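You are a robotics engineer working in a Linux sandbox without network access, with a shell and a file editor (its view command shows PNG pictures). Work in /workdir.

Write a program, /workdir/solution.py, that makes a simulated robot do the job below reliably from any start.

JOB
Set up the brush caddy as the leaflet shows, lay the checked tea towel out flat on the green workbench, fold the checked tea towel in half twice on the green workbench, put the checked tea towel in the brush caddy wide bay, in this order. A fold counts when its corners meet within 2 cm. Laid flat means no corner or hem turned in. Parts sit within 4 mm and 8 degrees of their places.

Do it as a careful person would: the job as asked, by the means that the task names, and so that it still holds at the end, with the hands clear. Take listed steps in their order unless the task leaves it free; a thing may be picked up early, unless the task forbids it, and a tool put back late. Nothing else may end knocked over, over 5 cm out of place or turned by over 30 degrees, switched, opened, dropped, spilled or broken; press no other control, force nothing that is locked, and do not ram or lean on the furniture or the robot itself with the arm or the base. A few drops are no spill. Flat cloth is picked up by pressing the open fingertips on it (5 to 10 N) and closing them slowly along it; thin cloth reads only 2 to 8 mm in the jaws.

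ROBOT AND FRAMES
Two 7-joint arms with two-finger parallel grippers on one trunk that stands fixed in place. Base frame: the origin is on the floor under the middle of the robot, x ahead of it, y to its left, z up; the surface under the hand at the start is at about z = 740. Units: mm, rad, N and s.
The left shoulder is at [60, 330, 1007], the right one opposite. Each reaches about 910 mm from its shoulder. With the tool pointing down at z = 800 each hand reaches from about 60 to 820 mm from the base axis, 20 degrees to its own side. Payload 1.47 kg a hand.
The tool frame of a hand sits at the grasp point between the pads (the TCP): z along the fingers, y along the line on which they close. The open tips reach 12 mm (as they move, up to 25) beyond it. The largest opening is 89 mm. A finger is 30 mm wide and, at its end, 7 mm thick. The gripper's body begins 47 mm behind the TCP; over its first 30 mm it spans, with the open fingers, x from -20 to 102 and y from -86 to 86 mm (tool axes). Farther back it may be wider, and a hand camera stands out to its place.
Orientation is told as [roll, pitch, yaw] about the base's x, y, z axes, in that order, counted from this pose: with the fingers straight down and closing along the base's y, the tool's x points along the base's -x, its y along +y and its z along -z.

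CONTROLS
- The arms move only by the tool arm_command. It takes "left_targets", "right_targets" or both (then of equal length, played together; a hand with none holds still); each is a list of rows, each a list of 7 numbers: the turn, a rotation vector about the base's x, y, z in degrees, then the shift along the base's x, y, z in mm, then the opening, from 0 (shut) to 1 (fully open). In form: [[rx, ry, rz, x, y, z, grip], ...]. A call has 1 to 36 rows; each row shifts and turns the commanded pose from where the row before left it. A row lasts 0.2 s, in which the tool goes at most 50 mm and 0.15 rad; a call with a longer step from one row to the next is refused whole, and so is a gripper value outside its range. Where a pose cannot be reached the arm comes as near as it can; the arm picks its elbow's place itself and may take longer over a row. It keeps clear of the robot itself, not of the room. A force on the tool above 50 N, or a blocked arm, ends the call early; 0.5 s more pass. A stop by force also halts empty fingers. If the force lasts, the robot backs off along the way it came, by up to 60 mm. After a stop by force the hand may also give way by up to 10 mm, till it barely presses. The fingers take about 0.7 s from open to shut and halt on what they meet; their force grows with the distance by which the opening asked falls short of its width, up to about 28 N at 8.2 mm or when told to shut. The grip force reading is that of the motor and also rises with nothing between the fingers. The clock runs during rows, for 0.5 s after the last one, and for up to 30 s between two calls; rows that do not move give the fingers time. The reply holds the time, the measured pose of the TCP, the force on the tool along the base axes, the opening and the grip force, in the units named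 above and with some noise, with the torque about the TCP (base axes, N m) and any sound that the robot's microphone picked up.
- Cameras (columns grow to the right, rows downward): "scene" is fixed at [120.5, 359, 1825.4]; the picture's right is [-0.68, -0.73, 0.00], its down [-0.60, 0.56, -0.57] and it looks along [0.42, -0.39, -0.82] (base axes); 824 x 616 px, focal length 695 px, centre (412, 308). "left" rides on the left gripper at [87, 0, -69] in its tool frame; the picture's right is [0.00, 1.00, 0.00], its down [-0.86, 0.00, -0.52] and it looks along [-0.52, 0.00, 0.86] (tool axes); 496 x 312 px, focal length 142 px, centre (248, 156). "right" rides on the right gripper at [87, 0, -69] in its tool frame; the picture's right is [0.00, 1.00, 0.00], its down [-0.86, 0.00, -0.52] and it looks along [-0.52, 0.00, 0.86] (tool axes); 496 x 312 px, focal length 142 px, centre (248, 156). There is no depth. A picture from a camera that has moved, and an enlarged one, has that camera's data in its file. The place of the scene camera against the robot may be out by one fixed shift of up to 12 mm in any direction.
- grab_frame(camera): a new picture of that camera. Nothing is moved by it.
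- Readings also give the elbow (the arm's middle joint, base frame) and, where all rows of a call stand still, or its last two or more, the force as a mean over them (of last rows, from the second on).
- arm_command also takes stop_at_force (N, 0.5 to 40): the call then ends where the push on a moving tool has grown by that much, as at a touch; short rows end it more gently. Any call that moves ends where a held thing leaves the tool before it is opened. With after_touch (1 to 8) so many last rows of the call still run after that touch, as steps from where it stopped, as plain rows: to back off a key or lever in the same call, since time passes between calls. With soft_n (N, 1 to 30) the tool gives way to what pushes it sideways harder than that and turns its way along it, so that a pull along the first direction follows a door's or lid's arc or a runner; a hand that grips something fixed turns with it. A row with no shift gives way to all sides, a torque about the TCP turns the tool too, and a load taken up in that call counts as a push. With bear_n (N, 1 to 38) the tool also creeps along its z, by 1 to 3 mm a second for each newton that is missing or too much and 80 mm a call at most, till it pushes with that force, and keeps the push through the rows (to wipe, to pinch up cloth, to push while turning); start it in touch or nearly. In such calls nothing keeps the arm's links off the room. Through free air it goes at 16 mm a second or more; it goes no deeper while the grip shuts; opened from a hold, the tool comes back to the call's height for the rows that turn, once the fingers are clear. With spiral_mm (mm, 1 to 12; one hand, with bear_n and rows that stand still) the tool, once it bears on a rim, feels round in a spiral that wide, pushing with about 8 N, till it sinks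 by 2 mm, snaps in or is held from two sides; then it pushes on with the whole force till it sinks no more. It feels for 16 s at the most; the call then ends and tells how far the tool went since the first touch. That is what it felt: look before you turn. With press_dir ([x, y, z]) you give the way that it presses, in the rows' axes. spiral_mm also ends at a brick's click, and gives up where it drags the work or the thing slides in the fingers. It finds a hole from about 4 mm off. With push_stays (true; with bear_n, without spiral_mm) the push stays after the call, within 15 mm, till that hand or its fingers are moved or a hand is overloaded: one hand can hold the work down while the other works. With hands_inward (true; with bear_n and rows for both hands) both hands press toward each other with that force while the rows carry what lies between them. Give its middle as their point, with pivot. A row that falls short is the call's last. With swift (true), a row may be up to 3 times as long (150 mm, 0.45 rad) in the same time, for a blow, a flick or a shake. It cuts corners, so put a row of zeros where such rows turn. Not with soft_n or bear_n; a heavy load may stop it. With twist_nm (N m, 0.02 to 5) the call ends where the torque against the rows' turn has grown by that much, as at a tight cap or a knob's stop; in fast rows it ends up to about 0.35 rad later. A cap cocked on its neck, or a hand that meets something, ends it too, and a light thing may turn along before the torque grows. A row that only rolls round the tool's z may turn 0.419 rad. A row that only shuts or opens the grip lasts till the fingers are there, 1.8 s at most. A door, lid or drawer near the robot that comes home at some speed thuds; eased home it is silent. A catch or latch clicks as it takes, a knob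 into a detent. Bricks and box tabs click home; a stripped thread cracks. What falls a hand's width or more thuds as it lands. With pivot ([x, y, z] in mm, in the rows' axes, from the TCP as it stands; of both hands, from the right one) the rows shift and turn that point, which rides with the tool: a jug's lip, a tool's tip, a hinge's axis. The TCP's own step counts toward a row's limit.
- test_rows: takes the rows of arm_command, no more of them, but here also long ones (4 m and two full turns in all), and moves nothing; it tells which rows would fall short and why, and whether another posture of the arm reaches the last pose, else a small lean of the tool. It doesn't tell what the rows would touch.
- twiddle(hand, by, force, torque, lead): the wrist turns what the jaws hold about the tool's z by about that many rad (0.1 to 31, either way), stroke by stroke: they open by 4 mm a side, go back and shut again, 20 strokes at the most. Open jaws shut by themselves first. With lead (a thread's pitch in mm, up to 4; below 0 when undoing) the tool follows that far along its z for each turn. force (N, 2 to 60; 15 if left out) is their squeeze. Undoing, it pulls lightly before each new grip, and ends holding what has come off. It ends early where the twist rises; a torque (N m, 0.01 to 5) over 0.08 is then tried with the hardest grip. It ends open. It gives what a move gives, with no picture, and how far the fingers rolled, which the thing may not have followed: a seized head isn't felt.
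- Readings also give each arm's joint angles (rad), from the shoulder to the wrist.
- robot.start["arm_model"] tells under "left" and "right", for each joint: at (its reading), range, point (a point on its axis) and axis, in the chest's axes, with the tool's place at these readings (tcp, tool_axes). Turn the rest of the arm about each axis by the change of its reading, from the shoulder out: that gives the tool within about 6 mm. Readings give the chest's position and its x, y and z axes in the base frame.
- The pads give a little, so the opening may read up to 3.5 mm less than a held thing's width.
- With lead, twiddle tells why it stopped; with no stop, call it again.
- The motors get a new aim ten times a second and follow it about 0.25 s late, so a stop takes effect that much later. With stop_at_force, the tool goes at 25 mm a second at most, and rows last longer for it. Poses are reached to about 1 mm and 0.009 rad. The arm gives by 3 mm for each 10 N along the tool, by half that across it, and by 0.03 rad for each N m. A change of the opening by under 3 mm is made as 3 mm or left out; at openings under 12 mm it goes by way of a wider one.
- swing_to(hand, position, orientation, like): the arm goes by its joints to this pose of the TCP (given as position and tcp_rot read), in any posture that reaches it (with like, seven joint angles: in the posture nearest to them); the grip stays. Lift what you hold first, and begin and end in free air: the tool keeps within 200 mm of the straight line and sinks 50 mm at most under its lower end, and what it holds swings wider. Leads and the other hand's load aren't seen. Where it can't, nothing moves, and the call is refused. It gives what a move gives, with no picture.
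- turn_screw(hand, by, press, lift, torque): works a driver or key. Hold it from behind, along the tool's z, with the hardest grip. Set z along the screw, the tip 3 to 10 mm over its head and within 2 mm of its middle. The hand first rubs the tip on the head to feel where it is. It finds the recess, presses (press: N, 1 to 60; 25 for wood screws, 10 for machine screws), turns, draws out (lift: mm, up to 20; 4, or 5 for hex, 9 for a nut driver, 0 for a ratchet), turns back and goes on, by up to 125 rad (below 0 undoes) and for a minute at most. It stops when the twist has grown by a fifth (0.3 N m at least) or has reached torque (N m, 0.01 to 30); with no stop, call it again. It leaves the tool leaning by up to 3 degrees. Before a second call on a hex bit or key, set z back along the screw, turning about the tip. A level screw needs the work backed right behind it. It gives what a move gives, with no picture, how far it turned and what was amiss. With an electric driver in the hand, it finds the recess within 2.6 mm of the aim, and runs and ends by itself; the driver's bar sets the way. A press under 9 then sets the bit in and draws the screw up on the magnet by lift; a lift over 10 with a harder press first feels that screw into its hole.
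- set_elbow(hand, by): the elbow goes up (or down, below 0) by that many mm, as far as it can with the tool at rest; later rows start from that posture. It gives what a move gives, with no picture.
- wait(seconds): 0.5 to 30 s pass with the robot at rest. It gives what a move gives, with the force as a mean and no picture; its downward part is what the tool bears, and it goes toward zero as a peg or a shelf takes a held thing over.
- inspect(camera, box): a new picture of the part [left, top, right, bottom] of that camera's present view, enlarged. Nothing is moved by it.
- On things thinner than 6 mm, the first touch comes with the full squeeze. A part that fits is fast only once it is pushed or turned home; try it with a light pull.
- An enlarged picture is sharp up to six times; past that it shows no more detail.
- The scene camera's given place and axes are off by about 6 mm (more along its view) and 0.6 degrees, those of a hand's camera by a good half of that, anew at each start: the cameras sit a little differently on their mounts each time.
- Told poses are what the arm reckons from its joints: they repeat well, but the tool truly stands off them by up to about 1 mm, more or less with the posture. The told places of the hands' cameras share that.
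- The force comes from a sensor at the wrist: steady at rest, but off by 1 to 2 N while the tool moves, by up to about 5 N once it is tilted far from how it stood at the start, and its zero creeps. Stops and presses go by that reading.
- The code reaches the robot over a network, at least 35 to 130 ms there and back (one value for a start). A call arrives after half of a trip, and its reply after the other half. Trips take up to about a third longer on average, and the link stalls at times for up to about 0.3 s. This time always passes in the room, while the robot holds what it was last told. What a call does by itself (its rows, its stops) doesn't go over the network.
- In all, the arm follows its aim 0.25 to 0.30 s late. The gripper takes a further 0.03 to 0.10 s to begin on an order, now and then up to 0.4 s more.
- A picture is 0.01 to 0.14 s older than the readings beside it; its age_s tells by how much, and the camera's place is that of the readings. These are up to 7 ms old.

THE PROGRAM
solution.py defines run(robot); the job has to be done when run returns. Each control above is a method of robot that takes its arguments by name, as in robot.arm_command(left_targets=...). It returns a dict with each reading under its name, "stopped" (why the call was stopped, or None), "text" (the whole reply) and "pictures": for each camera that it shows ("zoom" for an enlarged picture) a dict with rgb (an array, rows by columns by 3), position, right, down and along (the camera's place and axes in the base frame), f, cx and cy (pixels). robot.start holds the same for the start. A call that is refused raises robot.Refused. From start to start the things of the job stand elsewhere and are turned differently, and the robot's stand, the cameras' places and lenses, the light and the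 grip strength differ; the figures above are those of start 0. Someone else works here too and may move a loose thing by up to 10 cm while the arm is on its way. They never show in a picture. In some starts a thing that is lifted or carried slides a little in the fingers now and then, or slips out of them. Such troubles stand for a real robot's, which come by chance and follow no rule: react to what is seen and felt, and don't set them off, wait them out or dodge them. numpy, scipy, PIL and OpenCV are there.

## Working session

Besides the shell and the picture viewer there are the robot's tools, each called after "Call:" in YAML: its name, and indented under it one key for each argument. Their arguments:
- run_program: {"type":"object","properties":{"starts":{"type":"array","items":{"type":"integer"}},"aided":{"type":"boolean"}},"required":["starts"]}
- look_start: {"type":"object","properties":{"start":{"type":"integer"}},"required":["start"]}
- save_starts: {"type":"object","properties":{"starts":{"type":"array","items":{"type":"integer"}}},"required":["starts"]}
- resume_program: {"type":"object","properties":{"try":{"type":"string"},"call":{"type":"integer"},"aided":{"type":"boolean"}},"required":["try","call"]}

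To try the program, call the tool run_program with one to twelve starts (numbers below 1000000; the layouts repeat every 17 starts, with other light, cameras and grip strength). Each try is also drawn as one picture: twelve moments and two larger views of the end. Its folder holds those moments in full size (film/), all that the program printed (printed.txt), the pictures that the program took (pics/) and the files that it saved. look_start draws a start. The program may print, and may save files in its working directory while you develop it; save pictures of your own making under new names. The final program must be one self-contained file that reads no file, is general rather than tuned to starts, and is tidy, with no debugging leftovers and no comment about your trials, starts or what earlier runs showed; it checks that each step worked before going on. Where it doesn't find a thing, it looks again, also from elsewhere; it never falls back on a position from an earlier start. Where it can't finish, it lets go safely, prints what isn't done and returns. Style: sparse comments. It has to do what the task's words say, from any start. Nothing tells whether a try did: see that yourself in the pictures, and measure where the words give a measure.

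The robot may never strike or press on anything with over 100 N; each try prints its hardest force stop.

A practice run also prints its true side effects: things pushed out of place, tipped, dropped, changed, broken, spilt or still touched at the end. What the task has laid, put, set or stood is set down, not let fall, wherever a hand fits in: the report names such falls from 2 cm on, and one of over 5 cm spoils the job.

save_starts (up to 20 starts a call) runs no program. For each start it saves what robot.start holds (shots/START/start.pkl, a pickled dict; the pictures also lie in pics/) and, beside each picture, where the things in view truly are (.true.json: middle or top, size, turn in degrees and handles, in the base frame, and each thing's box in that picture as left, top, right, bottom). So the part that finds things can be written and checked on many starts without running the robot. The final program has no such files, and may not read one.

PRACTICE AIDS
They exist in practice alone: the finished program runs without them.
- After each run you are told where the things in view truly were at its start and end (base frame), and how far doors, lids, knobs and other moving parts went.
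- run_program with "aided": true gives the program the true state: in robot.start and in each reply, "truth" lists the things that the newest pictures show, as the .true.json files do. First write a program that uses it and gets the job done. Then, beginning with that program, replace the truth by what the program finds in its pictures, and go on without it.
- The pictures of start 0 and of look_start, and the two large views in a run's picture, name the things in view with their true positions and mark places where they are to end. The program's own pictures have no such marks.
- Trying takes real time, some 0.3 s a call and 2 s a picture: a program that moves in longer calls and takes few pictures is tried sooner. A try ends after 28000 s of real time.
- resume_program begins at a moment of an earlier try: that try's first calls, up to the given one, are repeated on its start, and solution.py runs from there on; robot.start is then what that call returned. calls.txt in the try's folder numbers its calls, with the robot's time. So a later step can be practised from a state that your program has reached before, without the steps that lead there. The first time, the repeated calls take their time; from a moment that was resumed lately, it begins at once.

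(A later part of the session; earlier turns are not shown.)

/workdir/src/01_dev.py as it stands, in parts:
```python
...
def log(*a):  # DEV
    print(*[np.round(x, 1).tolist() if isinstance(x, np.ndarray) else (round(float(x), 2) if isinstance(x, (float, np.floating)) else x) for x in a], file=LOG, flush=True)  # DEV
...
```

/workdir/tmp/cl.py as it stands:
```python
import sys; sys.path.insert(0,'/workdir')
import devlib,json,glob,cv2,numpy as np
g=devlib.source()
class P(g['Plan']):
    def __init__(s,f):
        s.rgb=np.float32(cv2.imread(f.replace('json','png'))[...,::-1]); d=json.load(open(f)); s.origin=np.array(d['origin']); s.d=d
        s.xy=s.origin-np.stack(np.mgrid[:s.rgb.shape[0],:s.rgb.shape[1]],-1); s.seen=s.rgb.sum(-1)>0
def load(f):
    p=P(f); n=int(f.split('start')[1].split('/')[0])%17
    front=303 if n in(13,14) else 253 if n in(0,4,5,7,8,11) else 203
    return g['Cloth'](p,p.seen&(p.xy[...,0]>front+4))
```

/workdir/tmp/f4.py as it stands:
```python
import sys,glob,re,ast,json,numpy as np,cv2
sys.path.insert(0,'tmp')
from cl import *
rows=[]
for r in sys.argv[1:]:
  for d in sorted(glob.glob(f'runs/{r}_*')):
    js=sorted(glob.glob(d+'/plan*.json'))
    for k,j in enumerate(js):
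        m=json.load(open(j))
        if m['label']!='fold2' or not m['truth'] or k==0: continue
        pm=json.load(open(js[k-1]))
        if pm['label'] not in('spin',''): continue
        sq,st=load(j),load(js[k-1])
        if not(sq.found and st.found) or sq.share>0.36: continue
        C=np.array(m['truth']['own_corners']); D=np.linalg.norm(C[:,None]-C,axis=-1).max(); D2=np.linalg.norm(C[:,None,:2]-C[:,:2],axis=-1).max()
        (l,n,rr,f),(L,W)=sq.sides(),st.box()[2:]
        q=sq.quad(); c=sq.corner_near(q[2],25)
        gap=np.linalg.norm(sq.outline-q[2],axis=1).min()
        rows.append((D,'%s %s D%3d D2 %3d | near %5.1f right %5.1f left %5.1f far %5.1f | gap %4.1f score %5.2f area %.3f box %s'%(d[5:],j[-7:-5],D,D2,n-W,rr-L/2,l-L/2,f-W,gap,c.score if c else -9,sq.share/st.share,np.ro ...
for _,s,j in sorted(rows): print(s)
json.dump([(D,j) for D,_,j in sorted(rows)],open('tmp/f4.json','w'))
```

```bash
cd /workdir && python3 tmp/f3.py 102; python3 tmp/f4.py 102; for d in runs/102_start*; do python3 - $d <<'EOF'
import sys,re
d=sys.argv[1]; out=[]; t=0
for l in open(d+'/log.txt'):
    if l.startswith('   .'): t=float(l.split()[1])
    elif l.startswith('FOUR'): out.append('%s'%l.split()[1][1:] if l.split()[1][0]=='0' else l.split()[1])
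    elif l.startswith('MARK'): out.append(l.split()[1]+('@%d'%t if l.split()[1] in('fold1','pull','stow') else ''))
    elif l.startswith('SAVED'): out=['@%d'%t]
    elif l.startswith(('TROUBLE','FORCED')): out.append('['+l.strip()[8:40]+']')
print(d[9:],' '.join(out))
EOF
done; grep -h "50 N\|above 50\|overload" runs/102_start102/log.txt | cut -c1-330
```

```text
102_start112 len311  L off -9.0 jaw [5.5] | R off top -8.5 bot -1.2 in top 23.2 bot 30.0 jaw [3.6] -> 32
102_start104 len316  L off -5.8 jaw [4.0] | R off top -6.8 bot  1.3 in top 29.0 bot 26.1 jaw [4.0] -> 17
102_start118 len312  L off -6.4 jaw [6.5] | R off top -6.1 bot  0.9 in top 30.0 bot 28.6 jaw [4.8] -> 27
102_start102 len314  L off -6.6 jaw [3.6] | R off top -6.0 bot  1.0 in top 28.1 bot 28.7 jaw [4.3] -> 20
102_start110 len314  L off -5.9 jaw [3.6] | R off top -5.8 bot  1.1 in top 27.9 bot 30.1 jaw [7.1] -> 17
102_start109 len296  L off -6.7 jaw [3.6] | R off top -4.8 bot  0.1 in top 26.1 bot 28.2 jaw [10.8] -> 116
102_start110 len315  L off -3.5 jaw [4.1] | R off top -4.1 bot -2.1 in top 29.6 bot 29.6 jaw [4.4] -> 15
102_start114 len313  L off -1.5 jaw [5.9] | R off top -3.4 bot -0.4 in top 27.5 bot 27.6 jaw [4.9] -> 16
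102_start114 len315  L off -1.6 jaw [3.5] | R off top -3.0 bot -1.0 in top 28.7 bot 27.7 jaw [4.5] -> 10
102_start104 len315  L off -2.9 jaw [7.9] | R off top -2.3 bot -2.3 in top 27.2 bot 28.2 jaw [6.8] -> 14
102_start106 len316  L off -1.3 jaw [3.5] | R off top -1.1 bot -0.1 in top 28.5 bot 30.0 jaw [4.9] -> 20
102_start103 len317  L off -0.6 jaw [4.3] | R off top -0.9 bot  1.1 in top 29.1 bot 29.1 jaw [4.9] -> 15
102_start106 len315  L off -2.4 jaw [3.5] | R off top -0.7 bot -0.2 in top 30.8 bot 30.3 jaw [4.3] -> 18
102_start107 len315  L off -1.3 jaw [4.4] | R off top -0.5 bot  1.0 in top 26.7 bot 27.7 jaw [5.2] -> 16
102_start115 len315  L off -1.9 jaw [3.5] | R off top -0.3 bot  3.7 in top 29.8 bot 27.8 jaw [3.5] -> 38
102_start115 len313  L off -0.0 jaw [8.8] | R off top  0.9 bot  2.9 in top 27.6 bot 28.2 jaw [4.0] -> 25
102_start115 len295  L off  0.7 jaw [3.3] | R off top  2.4 bot  0.0 in top 29.7 bot 27.1 jaw [4.0] -> 29
102_start109 len311  L off  7.4 jaw [3.6] | R off top  4.4 bot -6.7 in top 22.0 bot 27.8 jaw [3.6] -> 39
102_start114 10 D 10 D2  10 | near   4.7 right   2.7 left  -4.6 far  -2.7 | gap  6.0 score  0.23 area 0.516 box [163.0, 156.0]
102_start104 32 D 14 D2  13 | near  -0.5 right  -1.0 left  -8.0 far  -4.3 | gap  4.4 score  0.11 area 0.497 box [161.0, 154.0]
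102_start110 28 D 15 D2  14 | near   3.5 right   9.6 left  -3.0 far  -3.0 | gap  6.8 score -0.46 area 0.522 box [169.0, 154.0]
102_start103 11 D 15 D2  10 | near   2.1 right   5.7 left  -3.7 far  -3.5 | gap  8.3 score -9.00 area 0.519 box [168.0, 156.0]
102_start114 29 D 15 D2  15 | near   7.6 right   9.3 left  -3.8 far  -4.9 | gap  8.5 score -0.47 area 0.525 box [167.0, 158.0]
102_start107 34 D 16 D2  16 | near  -0.9 right  11.6 left  -7.1 far  -0.1 | gap  6.1 score -0.30 area 0.516 box [170.0, 153.0]
102_start104 14 D 17 D2  15 | near   2.8 right   7.4 left  -5.3 far  -5.7 | gap  9.1 score -0.73 area 0.521 box [169.0, 157.0]
102_start110 09 D 17 D2  17 | near   5.7 right   7.1 left  -4.4 far  -6.5 | gap  8.6 score -0.07 area 0.517 box [167.0, 155.0]
102_start106 11 D 18 D2  17 | near  16.1 right  -0.0 left  -5.6 far  -2.3 | gap 11.7 score -0.71 area 0.526 box [163.0, 160.0]
102_start106 32 D 20 D2  17 | near   3.1 right  10.6 left   0.3 far  -8.1 | gap  8.6 score -0.14 area 0.526 box [170.0, 153.0]
102_start102 12 D 20 D2  18 | near  12.5 right   1.7 left -10.2 far  -2.9 | gap 13.6 score -0.77 area 0.519 box [162.0, 162.0]
102_start115 10 D 24 D2  24 | near  13.9 right   7.5 left   1.0 far  -3.3 | gap  8.1 score -0.27 area 0.540 box [170.0, 166.0]
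102_start118 19 D 27 D2  20 | near   3.0 right   5.9 left -15.1 far  -3.6 | gap  8.4 score -0.44 area 0.502 box [165.0, 156.0]
102_start115 21 D 29 D2  29 | near   4.2 right  16.5 left  -9.7 far  -4.7 | gap 19.4 score -9.00 area 0.517 box [165.0, 164.0]
102_start112 15 D 32 D2  32 | near   4.1 right  22.1 left -18.2 far  -2.3 | gap 14.2 score  0.09 area 0.521 box [176.0, 161.0]
102_start115 31 D 37 D2  37 | near   6.6 right  23.3 left  -6.6 far  -0.2 | gap 19.0 score -0.47 area 0.541 box [180.0, 160.0]
102_start109 25 D 39 D2  39 | near   7.4 right  19.7 left  -5.0 far  -7.7 | gap 20.7 score -0.32 area 0.539 box [182.0, 158.0]
102_start109 11 D116 D2 115 | near  49.0 right  22.3 left  27.5 far -19.3 | gap 24.0 score -0.57 area 0.593 box [198.0, 191.0]
start102 @546 .2 draw .4 tri open .75 far .79 near .99 curl [the left hand did not get to its] .99 fold1@779 spin fold2 [] .26 pull@926 .36 tri open .78 far .91 near .95 far .96 turn .92 rehang .88 far .92 near .95 near .95 far .93 turn .79 turn .81 turn .83 draw .71 turn .71 rehang .83 far .86 [the towel does not lie flat]
start103 @455 .18 draw .35 tri open .83 far .88 near 1.0 far 1.0 fold1@711 spin fold2 [] .26 pull@873 .29 tri .22 pull@979 .26 tri [the towel is out of reach] .23 draw .25 draw .42 tri .49 pull@1147 .32 tri [the towel is out of reach] .26 draw .36 tri open [the towel slipped out] .32 draw .32 tri open .36 draw .38 tri .36 [the towel does not lie flat]
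start104 @478 .2 draw .35 tri open .38 draw .44 tri open .81 far .86 near .97 far .99 fold1@850 spin fold2 [] .27 pull@1001 .31 tri .25 pull@1096 .34 tri open .82 far .91 near .95 turn .89 turn .89 rehang .89 far .92 near .97 far 1.0 fold1@1518 spin fold2 restore stow@1743
start106 @382 .17 draw .19 draw .25 tri open .75 far .8 near .99 fold1@609 spin fold2 [the corners of the second fold d] .26 pull@769 .45 tri open .87 far .88 near .93 far .97 turn .95 rehang .85 far .87 near .88 turn .74 turn .75 rehang .89 far .93 near 1.0 far 1.0 fold1@1380 spin fold2 restore stow@1563
start107 @438 .19 draw .26 draw .41 tri open .82 far .83 near .96 turn .92 turn .91 turn .91 draw .77 turn .74 turn .74 turn .74 draw .66 turn .69 rehang .82 far .89 near .97 far .98 fold1@1098 spin [the corners of the first fold do] .52 pull@1164 .37 tri .29 pull@1279 .36 tri open .81 far .91 near .99 fold1@1476 spin fold2 [the corners of the second fold d] .26 [the towel does not lie flat]
start109 @475 .18 draw .26 tri open .73 far .85 near .96 far .99 fold1@716 spin fold2 [the corners of the second fold d] .3 pull@867 .36 tri open .86 far .9 near .99 curl [the left hand did not get to its] .98 curl [the left hand did not get to its] .98 fold1@1117 spin fold2 [the corners of the second fold d] .27 pull@1283 .43 tri open .83 far .88 near .96 far .96 far .96 [the towel does not lie flat]
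start110 @438 .21 draw .31 tri open .94 far .98 fold1@620 spin fold2 [] .26 pull@773 .27 tri .25 pull@880 .33 tri .24 pull@985 .29 tri .22 pull@1088 .28 tri .22 pull@1188 .27 tri open .79 far .83 near .99 far .98 fold1@1412 spin fold2 restore stow@1631
start112 @450 .22 draw .36 draw .46 tri open .35 draw .37 tri open .81 far .85 near .99 far 1.0 fold1@833 spin fold2 [the corners of the second fold d] .27 pull@989 .34 tri .32 pull@1097 .38 tri open .83 far .86 near .91 turn .86 turn .88 rehang .86 far .93 near .96 far .97 [the towel does not lie flat]
start114 @385 .19 draw .33 tri open .9 far .96 near 1.0 fold1@591 spin fold2 [] .26 pull@745 .37 tri open .86 far .91 near .93 far .93 near .95 turn .95 turn .88 turn .86 draw .72 turn .7 rehang .94 far .99 fold1@1250 spin fold2 [the corners of the second fold d] .27 pull@1404 .42 tri open .85 [the towel does not lie flat]
start115 @417 .19 draw .22 draw .33 tri open .94 far 1.0 fold1@625 spin fold2 [the corners of the second fold d] .28 pull@785 .59 tri open .87 far .93 near .98 far 1.0 fold1@1029 spin fold2 [the corners of the second fold d] .27 pull@1189 .46 tri open .91 far .93 near .99 fold1@1393 spin fold2 [the corners of the second fold d] .28 [the towel does not lie flat]
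start116 @454 .2 draw .3 draw .5 tri open .78 far .85 near .97 far .97 far .97 far .97 turn .85 turn .81 rehang .86 far .92 near .99 turn .87 turn .83 rehang .83 far .85 near .88 far .87 near .89 turn .82 turn .78 rehang .8 far .82 near .86 far .92 near .93 turn .78 turn .73 [the towel does not lie flat]
start118 @470 .19 draw .32 tri open .36 draw .43 tri open .35 draw .41 tri open .38 draw .42 tri open .75 far .81 near .99 fold1@1120 spin fold2 restore stow@1350
   . 766.8 rt1091 l 2 [396.3, -130.5, 996.5] y143 l8 j3 0.4 F [-0.1, 2.0, 0.9] g 0.0 22.5  stops so far: 1, the hardest at 50 N | stopped in row 2 (right hand): the force on the tool passed its limit at 50 N (the readings are from after the stop); the commanded pose is now the measured one
   . 768.5 rt1092 l 6 [402.3, -158.9, 977.3] y150 l11 j3 0.4 F [7.5, 19.4, 3.9] g 0.0 22.6  left hand out of reach, approached as far as the arm can: row 2 (row 2: the arm would meet the other arm; short by 45.0 mm and 0.105 rad) | stops so far: 1, the hardest at 50 N
   . 769.9 rt1093 l 2 [402.0, -158.7, 975.9] y150 l10 j3 0.4 F [8.6, 17.9, 2.0] g 35.5 0.0  stops so far: 1, the hardest at 50 N
   . 771.5 rt1095 r 2 [364.0, -224.1, 1063.6] y-179 l15 j3 0.3 F [-10.0, -6.8, 3.0] g 36.5 0.1  stops so far: 1, the hardest at 50 N
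   . 772.4 rt1096 l 1 [398.5, -159.6, 981.4] y150 l8 j3 0.4 F [11.2, 7.5, -12.6] g 34.8 0.1  stops so far: 1, the hardest at 50 N
   . 774.4 rt1098 l 7 [391.9, 32.0, 1071.0] y109 l2 j3 0.3 F [-0.2, -0.2, 0.8] g 36.0 0.1  stops so far: 1, the hardest at 50 N
   . 775.2 rt1099 l 1 [399.6, 40.4, 1060.8] y110 l0 j3 0.3 F [-0.4, 0.1, 0.5] g 36.0 0.0  stops so far: 1, the hardest at 50 N
   . 777.2 rt1101 r 6 [365.5, -446.2, 1103.2] y-180 l13 j3 -0.1 F [0.5, 0.4, -0.2] g 88.8 0.0  stops so far: 1, the hardest at 50 N
   . 779.4 rt1104 r 6 [365.3, -213.8, 1052.8] y180 l13 j3 0.4 F [0.6, -0.3, 0.0] g 88.8 0.0  stops so far: 1, the hardest at 50 N
   . 783.1 rt1110 r 13 [451.9, -552.3, 865.9] y-91 l0 j3 -0.4 F [0.5, 0.2, 0.0] g 42.7 0.1  stops so far: 1, the hardest at 50 N
   . 783.9 rt1111 r 1 [450.8, -551.1, 866.0] y-91 l0 j3 -0.4 F [0.4, 0.2, -0.1] g 42.7 0.0  stops so far: 1, the hardest at 50 N
   . 785.3 rt1113 r 0 [451.3, -551.6, 866.2] y-91 l0 j3 0.1 F [0.4, 0.2, -0.1] g 42.7 0.0 {'swing': [-0.613, 0.075, 0.099, 2.264, -0.014, 0.806, -2.061]} stops so far: 1, the hardest at 50 N
   . 786.3 rt1115 r 2 [450.4, -550.9, 785.9] y-91 l0 j3 0.2 F [0.7, 0.4, 0.0] g 42.7 0.2  stops so far: 1, the hardest at 50 N
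   . 788.1 rt1119 r 1 [450.9, -551.2, 766.8] y-91 l0 j3 0.2 F [0.5, 0.0, 1.1] g 42.7 0.4 {'stop_at_force': 2.5} stops so far: 1, the hardest at 50 N | stopped in row 1 (right hand): the force on the tool changed by as much as was asked; the commanded pose now lies on the row's line, as far along as the tool got
   . 790.5 rt1125 r 8 [452.5, -551.8, 767.6] y-91 l0 j3 0.2 F [-0.7, 0.1, 10.9] g 15.1 1.3 {'bear_n': 11, 'press_dir': [0, 0, -1]} stops so far: 1, the hardest at 50 N
   . 791.3 rt1126 r 1 [451.1, -550.4, 768.1] y-91 l0 j3 0.2 F [0.5, -0.2, 0.8] g 14.9 0.1  stops so far: 1, the hardest at 50 N
   . 794.2 rt1134 r 8 [450.9, -550.4, 771.3] y-91 l0 j3 0.2 F [0.3, 0.1, -0.2] g 2.4 28.2  stops so far: 1, the hardest at 50 N
   . 797.5 rt1142 l 9 [455.4, -283.1, 866.6] y90 l6 j3 0.4 F [-0.4, 0.0, 0.7] g 42.7 0.0  stops so far: 1, the hardest at 50 N
   . 799.0 rt1146 l 1 [453.8, -283.0, 865.3] y89 l6 j3 0.4 F [-0.5, 0.0, 0.3] g 42.7 0.0  stops so far: 1, the hardest at 50 N
   . 800.2 rt1149 l 2 [453.5, -283.2, 786.0] y89 l6 j3 0.3 F [-0.9, 0.2, 0.1] g 42.7 0.1  stops so far: 1, the hardest at 50 N
   . 802.0 rt1153 l 1 [454.4, -283.1, 766.2] y89 l6 j3 0.3 F [-0.4, 0.1, 1.5] g 42.7 0.0 {'stop_at_force': 2.5} stops so far: 1, the hardest at 50 N | stopped in row 1 (left hand): the force on the tool changed by as much as was asked; the commanded pose now lies on the row's line, as far along as the tool got
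   . 804.4 rt1161 l 8 [455.4, -285.0, 767.3] y89 l6 j3 0.3 F [-0.3, -0.4, 10.7] g 14.4 1.3 {'bear_n': 11, 'press_dir': [0, 0, -1]} stops so far: 1, the hardest at 50 N
   . 805.2 rt1164 l 1 [454.8, -284.2, 767.3] y89 l6 j3 0.3 F [0.8, -1.3, 5.2] g 13.9 0.0  stops so far: 1, the hardest at 50 N
   . 807.8 rt1170 l 8 [453.8, -282.7, 767.6] y89 l6 j3 0.3 F [-0.7, -0.4, 0.3] g 2.4 28.3  stops so far: 1, the hardest at 50 N
   . 809.8 rt1176 l 6 [415.4, -263.0, 945.6] y90 l1 j3 0.3 F [-0.4, -0.2, 0.6] g 2.4 28.1  stops so far: 1, the hardest at 50 N
   . 809.8 rt1176 r 6 [414.4, -513.0, 945.6] y-90 l0 j3 0.2 F [0.0, 0.0, -0.8] g 2.4 27.6  stops so far: 1, the hardest at 50 N
   . 810.9 rt1179 l 2 [413.4, -260.4, 944.9] y90 l9 j3 0.4 F [-0.5, -0.1, 0.1] g 2.4 28.1  stops so far: 1, the hardest at 50 N
   . 810.9 rt1179 r 2 [414.8, -513.2, 945.5] y-90 l0 j3 0.2 F [0.3, 0.0, -0.4] g 2.4 28.1  stops so far: 1, the hardest at 50 N
   . 812.9 rt1185 r 5 [414.8, -539.8, 944.8] y-90 l0 j3 0.1 F [0.2, 2.1, -0.2] g 2.4 28.2 {'stop_at_force': 3} stops so far: 1, the hardest at 50 N | stopped in row 2 (right hand): the force on the tool changed by as much as was asked; the commanded pose now lies on the row's line, as far along as the tool got
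   . 813.8 rt1187 r 1 [414.8, -532.0, 945.4] y-90 l0 j3 0.2 F [0.3, 0.0, 0.4] g 2.4 27.9  stops so far: 1, the hardest at 50 N
   . 816.2 rt1198 l 8 [245.4, -263.3, 939.9] y90 l42 j3 0.6 F [-3.0, -2.3, 0.0] g 2.4 28.0  stops so far: 1, the hardest at 50 N
   . 816.2 rt1198 r 8 [245.1, -530.3, 939.8] y-90 l42 j3 0.2 F [0.4, 0.0, -0.2] g 2.4 27.8  stops so far: 1, the hardest at 50 N
   . 819.1 rt1206 l 6 [245.7, -263.5, 817.4] y90 l42 j3 0.6 F [-2.6, -1.8, 0.5] g 2.4 27.6  stops so far: 1, the hardest at 50 N
   . 819.1 rt1206 r 6 [245.9, -531.0, 817.3] y-90 l42 j3 0.1 F [0.4, 0.3, 0.2] g 2.4 27.9  stops so far: 1, the hardest at 50 N
   . 823.0 rt1220 l 11 [437.6, -263.2, 772.7] y90 l5 j3 0.3 F [-0.7, -0.2, 0.7] g 2.4 27.8  stops so far: 1, the hardest at 50 N
   . 823.0 rt1220 r 11 [439.3, -530.8, 772.5] y-90 l6 j3 0.2 F [0.2, 0.3, 0.2] g 2.4 27.9  stops so far: 1, the hardest at 50 N
   . 825.6 rt1227 r 6 [443.2, -530.9, 871.8] y-90 l5 j3 0.3 F [0.2, 0.1, -0.1] g 36.5 0.0  stops so far: 1, the hardest at 50 N
   . 825.6 rt1227 l 6 [442.3, -263.2, 872.5] y90 l4 j3 0.3 F [-0.4, -0.4, 1.2] g 36.5 0.1  stops so far: 1, the hardest at 50 N
   . 827.6 rt1229 l 3 [435.8, -252.6, 988.5] y90 l8 j3 0.3 F [-0.5, -0.3, 0.1] g 36.5 0.1  stops so far: 1, the hardest at 50 N
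   . 830.4 rt1231 l 7 [401.0, 39.1, 1061.1] y110 l0 j3 0.2 F [-0.4, -0.3, 0.8] g 36.5 0.1  stops so far: 1, the hardest at 50 N
   . 831.2 rt1232 r 1 [443.4, -531.2, 890.2] y-90 l5 j3 0.2 F [0.2, 0.3, 0.1] g 36.5 0.2  stops so far: 1, the hardest at 50 N
   . 834.6 rt1235 r 14 [366.2, -444.2, 1102.8] y-180 l13 j3 0.3 F [0.3, 0.8, -0.5] g 88.8 0.0  stops so far: 1, the hardest at 50 N
   . 838.5 rt1240 l 9 [428.3, -299.2, 866.8] y90 l6 j3 0.3 F [-0.5, 0.1, 0.5] g 0.0 21.1  stops so far: 1, the hardest at 50 N
   . 840.1 rt1242 l 1 [427.5, -299.8, 866.2] y90 l6 j3 0.3 F [-0.4, -0.2, 0.4] g 0.0 20.8  stops so far: 1, the hardest at 50 N
   . 841.3 rt1243 l 2 [426.5, -299.7, 790.2] y90 l3 j3 0.3 F [-0.5, 0.1, -0.1] g 0.0 20.3  stops so far: 1, the hardest at 50 N
   . 843.2 rt1246 l 2 [427.1, -300.3, 766.2] y90 l3 j3 0.3 F [-0.5, 0.0, 1.6] g 0.0 21.0 {'stop_at_force': 2.5} stops so far: 1, the hardest at 50 N | stopped in row 2 (left hand): the force on the tool changed by as much as was asked; the commanded pose now lies on the row's line, as far along as the tool got
< truncated lines 95-440 >
...F [0.3, -0.1, 0.3] g 0.0 22.8 {'stop_at_force': 2.5} stops so far: 1, the hardest at 50 N | stopped in row 2 (right hand): the force on the tool changed by as much as was asked; the commanded pose now lies on the row's line, as far along as the tool got
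   . 1510.7 rt2630 l 24 [350.7, -331.1, 764.8] y174 l3 j3 -0.1 F [0.9, 0.9, 4.6] g 0.0 19.3 {'bear_n': 4, 'press_dir': [0, 0, -1]} stops so far: 1, the hardest at 50 N
   . 1510.7 rt2630 r 24 [516.7, -457.7, 766.5] y-96 l0 j3 0.3 F [-1.2, -1.4, 4.9] g 0.0 22.9 {'bear_n': 4, 'press_dir': [0, 0, -1]} stops so far: 1, the hardest at 50 N
   . 1512.8 rt2633 l 3 [347.9, -328.4, 860.4] y173 l3 j3 -0.1 F [-0.2, -0.3, 0.0] g 0.0 19.6  stops so far: 1, the hardest at 50 N
   . 1512.8 rt2633 r 3 [516.3, -456.6, 865.1] y-96 l0 j3 0.4 F [-0.1, 0.1, -0.2] g 0.0 23.0  stops so far: 1, the hardest at 50 N
   . 1514.0 rt2634 l 3 [342.4, -316.2, 988.2] y173 l9 j3 -0.1 F [-0.4, -0.4, -0.7] g 0.0 19.4  stops so far: 1, the hardest at 50 N
   . 1516.7 rt2637 l 10 [400.0, 40.5, 1061.9] y110 l0 j3 -0.2 F [-0.6, -0.1, -0.4] g 0.0 19.5  stops so far: 1, the hardest at 50 N
   . 1517.5 rt2637 r 1 [516.3, -456.8, 889.6] y-96 l0 j3 0.4 F [0.1, 0.0, -0.3] g 0.0 22.9  stops so far: 1, the hardest at 50 N
   . 1520.7 rt2640 r 13 [364.7, -445.0, 1102.8] y180 l13 j3 0.2 F [0.1, -0.2, -0.5] g 88.8 0.1  stops so far: 1, the hardest at 50 N
   . 1525.0 rt2645 r 15 [523.0, -521.5, 866.1] y74 l0 j3 0.7 F [-0.3, -0.2, -0.3] g 37.7 0.0  stops so far: 1, the hardest at 50 N
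   . 1526.3 rt2646 r 0 [522.9, -522.1, 866.2] y74 l0 j3 0.3 F [0.0, 0.3, -0.1] g 37.7 0.1 {'elbow': [-0.641, 0.232, 0.258, 2.066, -0.075, 0.85, 1.517]} right hand out of reach, approached as far as the arm can: row 1 | stops so far: 1, the hardest at 50 N
   . 1527.1 rt2646 r 1 [520.9, -521.2, 866.1] y74 l0 j3 0.3 F [-0.2, 0.1, 0.0] g 37.7 0.1  stops so far: 1, the hardest at 50 N
   . 1528.1 rt2648 r 2 [522.0, -521.2, 778.4] y73 l0 j3 0.2 F [0.2, 0.2, 0.6] g 37.7 0.0  stops so far: 1, the hardest at 50 N
   . 1529.5 rt2651 r 1 [522.2, -521.2, 766.7] y73 l0 j3 0.2 F [0.1, 0.0, 0.9] g 37.9 0.2 {'stop_at_force': 2.5} stops so far: 1, the hardest at 50 N | stopped in row 1 (right hand): the force on the tool changed by as much as was asked; the commanded pose now lies on the row's line, as far along as the tool got
   . 1537.4 rt2671 r 8 [522.9, -521.8, 767.7] y73 l0 j3 0.2 F [-0.8, -0.2, 5.3] g 7.2 4.9 {'bear_n': 5.0, 'press_dir': [0, 0, -1]} stops so far: 1, the hardest at 50 N
   . 1538.7 rt2674 r 1 [522.1, -521.2, 775.2] y73 l0 j3 0.2 F [0.0, 0.1, -0.1] g 2.4 28.3  stops so far: 1, the hardest at 50 N
   . 1542.4 rt2683 l 10 [537.9, -301.5, 867.5] y87 l30 j3 0.1 F [-1.2, -0.6, -0.7] g 37.9 0.1  stops so far: 1, the hardest at 50 N
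   . 1543.2 rt2684 l 1 [539.0, -301.0, 866.3] y87 l30 j3 0.1 F [-1.1, -0.7, -1.0] g 37.9 0.1  stops so far: 1, the hardest at 50 N
   . 1545.0 rt2688 l 2 [537.6, -307.8, 776.7] y87 l30 j3 0.1 F [-1.5, -0.8, -0.8] g 37.9 0.0  stops so far: 1, the hardest at 50 N
   . 1546.3 rt2691 l 1 [537.8, -308.3, 769.0] y87 l30 j3 0.1 F [-1.3, -0.9, -0.1] g 37.9 0.1 {'stop_at_force': 2.5} stops so far: 1, the hardest at 50 N | stopped in row 1 (left hand): the force on the tool changed by as much as was asked; the commanded pose now lies on the row's line, as far along as the tool got
   . 1550.1 rt2701 l 8 [538.9, -308.8, 768.6] y87 l30 j3 0.1 F [-1.1, -1.2, 5.0] g 1.9 28.2 {'bear_n': 5.0, 'press_dir': [0, 0, -1]} stops so far: 1, the hardest at 50 N
   . 1551.1 rt2703 l 1 [537.8, -307.6, 773.8] y87 l30 j3 0.1 F [-1.2, -0.9, -0.6] g 1.9 27.7  stops so far: 1, the hardest at 50 N
   . 1554.5 rt2715 l 12 [393.1, -259.9, 1088.4] y90 l9 j3 -0.1 F [-0.1, -0.3, -0.6] g 1.9 27.8  stops so far: 1, the hardest at 50 N
   . 1554.5 rt2715 r 12 [394.8, -465.7, 1088.7] y90 l0 j3 0.2 F [-0.2, 0.1, -0.4] g 2.4 27.2  stops so far: 1, the hardest at 50 N
   . 1556.4 rt2720 l 2 [390.2, -255.1, 1087.4] y90 l24 j3 -0.2 F [-0.3, -0.1, -0.8] g 1.9 28.1  stops so far: 1, the hardest at 50 N
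   . 1556.4 rt2720 r 2 [394.8, -465.5, 1088.7] y90 l0 j3 0.2 F [0.0, 0.0, -0.4] g 2.4 27.9  stops so far: 1, the hardest at 50 N
   . 1558.5 rt2726 r 7 [395.1, -492.5, 1088.5] y90 l0 j3 0.1 F [-0.1, 1.4, -0.6] g 2.4 27.8 {'stop_at_force': 3} stops so far: 1, the hardest at 50 N | stopped in row 2 (right hand): the force on the tool changed by as much as was asked; the commanded pose now lies on the row's line, as far along as the tool got
   . 1559.3 rt2728 r 1 [395.4, -484.6, 1088.0] y90 l0 j3 0.1 F [-0.2, 0.0, -0.2] g 2.4 27.6  stops so far: 1, the hardest at 50 N
   . 1562.5 rt2739 l 9 [389.3, -256.2, 1087.9] y90 l24 j3 -0.1 F [-0.4, -0.2, -0.4] g 1.9 27.3 {'swift': True} stops so far: 1, the hardest at 50 N
   . 1562.5 rt2739 r 9 [394.8, -484.7, 1088.7] y90 l0 j3 0.1 F [0.1, 0.1, -0.1] g 2.4 28.1 {'swift': True} stops so far: 1, the hardest at 50 N
   . 1565.2 rt2751 l 9 [244.9, -260.2, 1082.2] y87 l40 j3 0.2 F [-2.2, -2.2, -0.5] g 1.9 27.5  stops so far: 1, the hardest at 50 N
   . 1565.2 rt2751 r 9 [245.5, -482.7, 1082.8] y90 l42 j3 0.2 F [-0.1, 0.4, -0.1] g 2.4 28.5  stops so far: 1, the hardest at 50 N
   . 1570.0 rt2768 l 15 [246.4, -263.2, 817.1] y90 l42 j3 0.1 F [-2.2, -2.1, -0.4] g 1.9 27.9  stops so far: 1, the hardest at 50 N
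   . 1570.0 rt2768 r 15 [245.2, -482.9, 816.6] y91 l42 j3 0.2 F [-0.1, 0.1, 0.0] g 2.4 28.1  stops so far: 1, the hardest at 50 N
   . 1575.7 rt2792 l 18 [535.5, -259.0, 772.9] y90 l10 j3 -0.1 F [-0.2, -0.3, 0.0] g 1.9 27.7  stops so far: 1, the hardest at 50 N
   . 1575.7 rt2792 r 18 [539.7, -483.4, 773.4] y90 l5 j3 0.2 F [0.1, -0.1, 0.6] g 2.4 27.9  stops so far: 1, the hardest at 50 N
   . 1576.8 rt2798 r 1 [539.9, -483.2, 771.8] y90 l5 j3 0.2 F [-0.1, 0.0, 0.8] g 2.4 27.8 {'stop_at_force': 2.5} stops so far: 1, the hardest at 50 N | stopped in row 1 (right hand): the force on the tool changed by as much as was asked; the commanded pose now lies on the row's line, as far along as the tool got
   . 1579.8 rt2811 r 6 [539.9, -483.0, 768.0] y90 l5 j3 0.2 F [-0.6, -0.4, 3.1] g 36.5 0.0 {'bear_n': 3, 'press_dir': [0, 0, -1]} stops so far: 1, the hardest at 50 N
   . 1580.9 rt2816 l 1 [535.7, -259.2, 771.2] y90 l10 j3 -0.1 F [0.1, -0.3, 0.4] g 1.9 27.3 {'stop_at_force': 2.5} stops so far: 1, the hardest at 50 N | stopped in row 1 (left hand): the force on the tool changed by as much as was asked; the commanded pose now lies on the row's line, as far along as the tool got
   . 1583.5 rt2823 l 6 [536.2, -259.1, 767.1] y90 l10 j3 -0.1 F [0.7, -0.7, 3.1] g 36.0 0.2 {'bear_n': 3, 'press_dir': [0, 0, -1]} stops so far: 1, the hardest at 50 N
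   . 1585.8 rt2828 r 4 [543.9, -483.0, 867.9] y90 l5 j3 0.2 F [0.0, 0.1, -0.1] g 36.5 0.0  stops so far: 1, the hardest at 50 N
   . 1585.8 rt2828 l 4 [532.7, -250.3, 862.2] y90 l10 j3 -0.1 F [0.0, -0.9, -0.1] g 36.0 0.0  stops so far: 1, the hardest at 50 N
   . 1587.2 rt2829 l 3 [524.1, -239.4, 990.5] y89 l15 j3 -0.1 F [0.1, -0.2, 0.2] g 36.0 0.2  stops so far: 1, the hardest at 50 N
   . 1590.0 rt2830 l 7 [400.9, 39.4, 1059.3] y110 l0 j3 -0.3 F [0.1, -0.3, -0.2] g 36.0 0.0  stops so far: 1, the hardest at 50 N
   . 1590.8 rt2831 r 1 [543.6, -482.5, 890.0] y90 l5 j3 0.2 F [-0.1, 0.2, -0.4] g 36.5 0.0  stops so far: 1, the hardest at 50 N
   . 1594.2 rt2834 r 14 [366.5, -445.0, 1102.6] y-180 l13 j3 0.0 F [0.0, -0.1, -0.5] g 88.8 0.0  stops so far: 1, the hardest at 50 N
   . 1597.3 rt2839 r 8 [541.1, -492.6, 866.5] y-130 l0 j3 -0.0 F [-0.1, 0.1, 0.5] g 0.0 19.0  stops so far: 1, the hardest at 50 N
   . 1598.1 rt2840 r 1 [542.3, -492.1, 865.3] y-130 l0 j3 -0.0 F [0.1, 0.1, 0.0] g 0.0 19.4  stops so far: 1, the hardest at 50 N
   . 1599.1 rt2841 r 2 [541.8, -492.7, 792.4] y-129 l0 j3 -0.0 F [0.0, 0.0, 0.4] g 0.0 19.3  stops so far: 1, the hardest at 50 N
   . 1600.6 rt2843 r 2 [540.2, -492.2, 776.0] y-129 l1 j3 -0.0 F [-0.2, -0.1, -0.4] g 0.0 19.2 {'stop_at_force': 2.5} stops so far: 1, the hardest at 50 N | stopped in row 1 (right hand): the force on the tool changed by as much as was asked; the commanded pose now lies on the row's line, as far along as the tool got
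   . 1603.7 rt2850 l 8 [529.6, -235.0, 867.8] y132 l12 j3 -0.2 F [0.4, 0.3, -0.4] g 0.0 22.1  stops so far: 1, the hardest at 50 N
   . 1605.3 rt2854 l 1 [527.5, -234.8, 865.2] y132 l12 j3 -0.2 F [0.2, -0.4, -0.3] g 0.0 21.8  stops so far: 1, the hardest at 50 N
   . 1606.3 rt2856 l 2 [529.8, -235.5, 790.7] y132 l12 j3 -0.2 F [0.4, 0.5, 0.0] g 0.0 22.6  stops so far: 1, the hardest at 50 N
   . 1608.2 rt2860 l 2 [529.7, -235.2, 767.2] y132 l12 j3 -0.2 F [0.3, 0.0, 0.3] g 0.0 22.5 {'stop_at_force': 2.5} stops so far: 1, the hardest at 50 N | stopped in row 2 (left hand): the force on the tool changed by as much as was asked; the commanded pose now lies on the row's line, as far along as the tool got
   . 1614.0 rt2879 r 26 [599.5, -510.6, 766.3] y-136 l0 j3 -0.0 F [-0.8, 1.0, 3.0] g 48.7 1.3 {'bear_n': 4, 'press_dir': [0, 0, -1]} stops so far: 1, the hardest at 50 N
   . 1614.0 rt2879 l 26 [604.1, -212.8, 764.7] y134 l12 j3 -0.2 F [-0.6, -0.5, 3.6] g 48.7 1.3 {'bear_n': 4, 'press_dir': [0, 0, -1]} stops so far: 1, the hardest at 50 N
   . 1615.3 rt2882 r 3 [599.5, -511.5, 865.5] y-136 l0 j3 -0.0 F [-0.2, 0.2, 0.3] g 48.5 0.2  stops so far: 1, the hardest at 50 N
   . 1615.3 rt2882 l 3 [596.5, -204.3, 861.2] y134 l12 j3 -0.2 F [0.0, 0.2, 0.5] g 48.5 0.1  stops so far: 1, the hardest at 50 N
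   . 1616.7 rt2883 l 3 [591.8, -199.3, 990.8] y135 l15 j3 -0.2 F [0.2, 0.4, 0.3] g 48.5 0.1  stops so far: 1, the hardest at 50 N
   . 1618.8 rt2885 l 7 [399.8, 40.7, 1059.0] y110 l0 j3 -0.1 F [0.4, -0.6, 0.2] g 48.5 0.0  stops so far: 1, the hardest at 50 N
   . 1619.8 rt2886 r 1 [600.2, -511.7, 890.0] y-136 l0 j3 -0.0 F [-0.1, 0.1, 0.1] g 48.5 0.0  stops so far: 1, the hardest at 50 N
   . 1622.0 rt2889 r 8 [364.9, -445.3, 1101.2] y180 l13 j3 -0.0 F [0.2, -0.2, -0.2] g 88.3 0.0  stops so far: 1, the hardest at 50 N
   . 1623.7 rt2892 l 2 [400.1, 40.3, 1058.7] y110 l0 j3 -0.1 F [0.0, -0.4, -0.3] g 36.5 0.0  stops so far: 1, the hardest at 50 N
   . 1625.1 rt2893 r 2 [365.3, -445.4, 1102.4] y180 l13 j3 -0.0 F [0.0, -0.1, 0.0] g 36.5 0.0  stops so far: 1, the hardest at 50 N
   . 1625.9 rt2894 l 1 [400.1, 40.3, 1058.7] y110 l0 j3 -0.1 F [0.3, -0.3, -0.2] g 36.5 0.0  stops so far: 1, the hardest at 50 N
   . 1628.9 rt2897 l 12 [359.5, 440.1, 1097.6] y-160 l0 j3 -0.5 F [0.4, -0.4, -0.3] g 36.5 0.1  stops so far: 1, the hardest at 50 N
   . 1632.3 rt2899 r 10 [326.0, -34.5, 987.9] y-132 l10 j3 0.6 F [0.0, 0.0, 0.0] g 36.5 0.1  stops so far: 1, the hardest at 50 N
   . 1633.4 rt2900 r 0 [326.0, -34.6, 987.7] y-132 l10 j3 0.5 F [-0.1, 0.2, 0.1] g 36.5 0.1 {'elbow': [0.26, -0.445, 0.515, 2.402, 0.281, 0.979, -0.227]} right hand out of reach, approached as far as the arm can: row 1 | stops so far: 1, the hardest at 50 N
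   . 1635.1 rt2902 r 1 [326.0, -34.5, 987.9] y-132 l10 j3 0.5 F [-0.2, 0.2, -0.1] g 36.5 0.2  stops so far: 1, the hardest at 50 N
   . 1637.8 rt2905 r 10 [359.2, -441.0, 1096.5] y160 l0 j3 -0.1 F [0.0, 0.1, -0.1] g 36.5 0.1  stops so far: 1, the hardest at 50 N
   . 1638.8 rt2905 l 1 [359.1, 440.2, 1096.7] y-160 l0 j3 -0.5 F [0.3, -0.3, 0.2] g 23.5 0.0  stops so far: 1, the hardest at 50 N
   . 1640.8 rt2907 l 7 [382.1, 171.2, 965.8] y178 l0 j3 -0.1 F [0.0, -0.4, 0.1] g 23.5 0.1  stops so far: 1, the hardest at 50 N
   . 1642.2 rt2908 l 4 [382.1, 173.6, 817.5] y177 l0 j3 -0.2 F [0.2, 0.0, -0.4] g 23.5 0.0  stops so far: 1, the hardest at 50 N
   . 1644.4 rt2910 l 1 [382.1, 172.3, 778.1] y177 l0 j3 -0.1 F [0.0, -0.4, -0.1] g 23.5 0.2 {'stop_at_force': 4} stops so far: 1, the hardest at 50 N
   . 1645.6 rt2913 l 2 [382.2, 172.3, 778.0] y177 l0 j3 -0.1 F [0.4, -0.3, 0.3] g 4.1 25.8  stops so far: 1, the hardest at 50 N
   . 1647.8 rt2920 l 7 [381.7, 93.3, 778.0] y177 l0 j3 -0.1 F [0.1, -1.2, -0.3] g 4.1 26.0  stops so far: 1, the hardest at 50 N
   . 1649.4 rt2922 l 3 [381.7, 93.3, 778.0] y177 l0 j3 -0.1 F [0.4, -0.5, -0.1] g 24.0 0.1  stops so far: 1, the hardest at 50 N
   . 1651.2 rt2924 l 6 [381.9, 94.3, 964.8] y177 l0 j3 -0.1 F [0.2, -0.7, -0.1] g 24.0 0.0  stops so far: 1, the hardest at 50 N
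   . 1652.0 rt2925 l 1 [382.1, 93.8, 965.0] y177 l0 j3 -0.1 F [0.4, -0.3, 0.0] g 24.0 0.1  stops so far: 1, the hardest at 50 N
   . 1655.2 rt2928 l 9 [360.1, 439.9, 1097.5] y-160 l0 j3 -0.5 F [0.5, -0.3, -0.3] g 24.0 0.0  stops so far: 1, the hardest at 50 N
   . 1657.8 rt2930 r 9 [318.4, -107.9, 987.2] y-139 l10 j3 0.4 F [-0.1, -0.1, -0.1] g 36.5 0.0  stops so far: 1, the hardest at 50 N
   . 1659.8 rt2932 r 5 [521.2, -29.4, 987.3] y-147 l10 j3 0.5 F [0.1, -0.2, -0.5] g 36.5 0.1  stops so far: 1, the hardest at 50 N
   . 1660.7 rt2933 r 1 [521.3, -29.6, 987.6] y-147 l10 j3 0.5 F [-0.2, -0.2, -0.2] g 36.5 0.1  stops so far: 1, the hardest at 50 N
   . 1664.3 rt2936 r 11 [359.9, -439.0, 1096.7] y160 l0 j3 -0.0 F [0.0, 0.0, -0.2] g 36.5 0.0  stops so far: 1, the hardest at 50 N
   . 1666.1 rt2937 l 1 [359.7, 440.2, 1097.2] y-160 l0 j3 -0.5 F [0.2, -0.3, -0.3] g 54.0 0.1  stops so far: 1, the hardest at 50 N
   . 1669.8 rt2939 l 14 [595.3, 60.4, 965.6] y91 l0 j3 -0.4 F [0.4, -0.5, -0.3] g 54.0 0.0  stops so far: 1, the hardest at 50 N
   . 1671.2 rt2940 l 4 [595.1, 61.3, 820.0] y91 l0 j3 -0.4 F [0.7, -0.4, 0.0] g 54.0 0.1  stops so far: 1, the hardest at 50 N
   . 1673.4 rt2942 l 1 [594.8, 59.8, 779.3] y91 l0 j3 -0.3 F [0.3, -0.3, -0.2] g 54.0 0.1 {'stop_at_force': 4} stops so far: 1, the hardest at 50 N
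   . 1675.4 rt2944 l 2 [594.6, 59.8, 779.4] y91 l0 j3 -0.3 F [0.7, -0.4, 0.0] g 31.9 27.3  stops so far: 1, the hardest at 50 N
   . 1677.8 rt2946 l 5 [595.7, 3.9, 779.3] y91 l0 j3 -0.3 F [-0.1, -1.1, 0.5] g 31.9 26.8  stops so far: 1, the hardest at 50 N
   . 1680.0 rt2947 l 3 [595.2, 3.5, 779.3] y91 l0 j3 -0.3 F [0.5, -0.3, 0.0] g 54.5 0.0  stops so far: 1, the hardest at 50 N
   . 1681.9 rt2949 l 6 [595.2, 3.4, 965.9] y91 l0 j3 -0.4 F [0.5, -0.4, -0.1] g 54.5 0.0  stops so far: 1, the hardest at 50 N
   . 1682.7 rt2949 l 1 [595.2, 3.3, 965.1] y91 l0 j3 -0.4 F [0.7, -0.2, -0.1] g 54.5 0.0  stops so far: 1, the hardest at 50 N
   . 1686.4 rt2952 l 14 [359.4, 440.0, 1096.3] y-160 l0 j3 -0.5 F [0.6, -0.7, -0.1] g 54.5 0.1  stops so far: 1, the hardest at 50 N
   . 1689.8 rt2955 r 10 [516.6, -84.1, 988.7] y-152 l10 j3 0.4 F [-0.1, 0.2, -0.3] g 36.5 0.0  stops so far: 1, the hardest at 50 N
   . 1692.3 rt2958 r 5 [311.7, -120.0, 1026.8] y-149 l10 j3 0.4 F [0.2, 0.0, -0.1] g 36.5 0.2  stops so far: 1, the hardest at 50 N
   . 1693.7 rt2959 r 4 [304.0, -272.1, 1025.9] y-149 l10 j3 0.0 F [-0.1, 0.0, 0.2] g 36.5 0.1  stops so far: 1, the hardest at 50 N
   . 1695.2 rt2961 r 1 [304.3, -271.6, 1026.1] y-149 l10 j3 0.0 F [0.1, 0.2, 0.0] g 36.5 0.0  stops so far: 1, the hardest at 50 N
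   . 1697.4 rt2962 r 8 [360.6, -440.6, 1097.3] y160 l0 j3 -0.1 F [0.0, 0.4, 0.0] g 36.5 0.2  stops so far: 1, the hardest at 50 N
```

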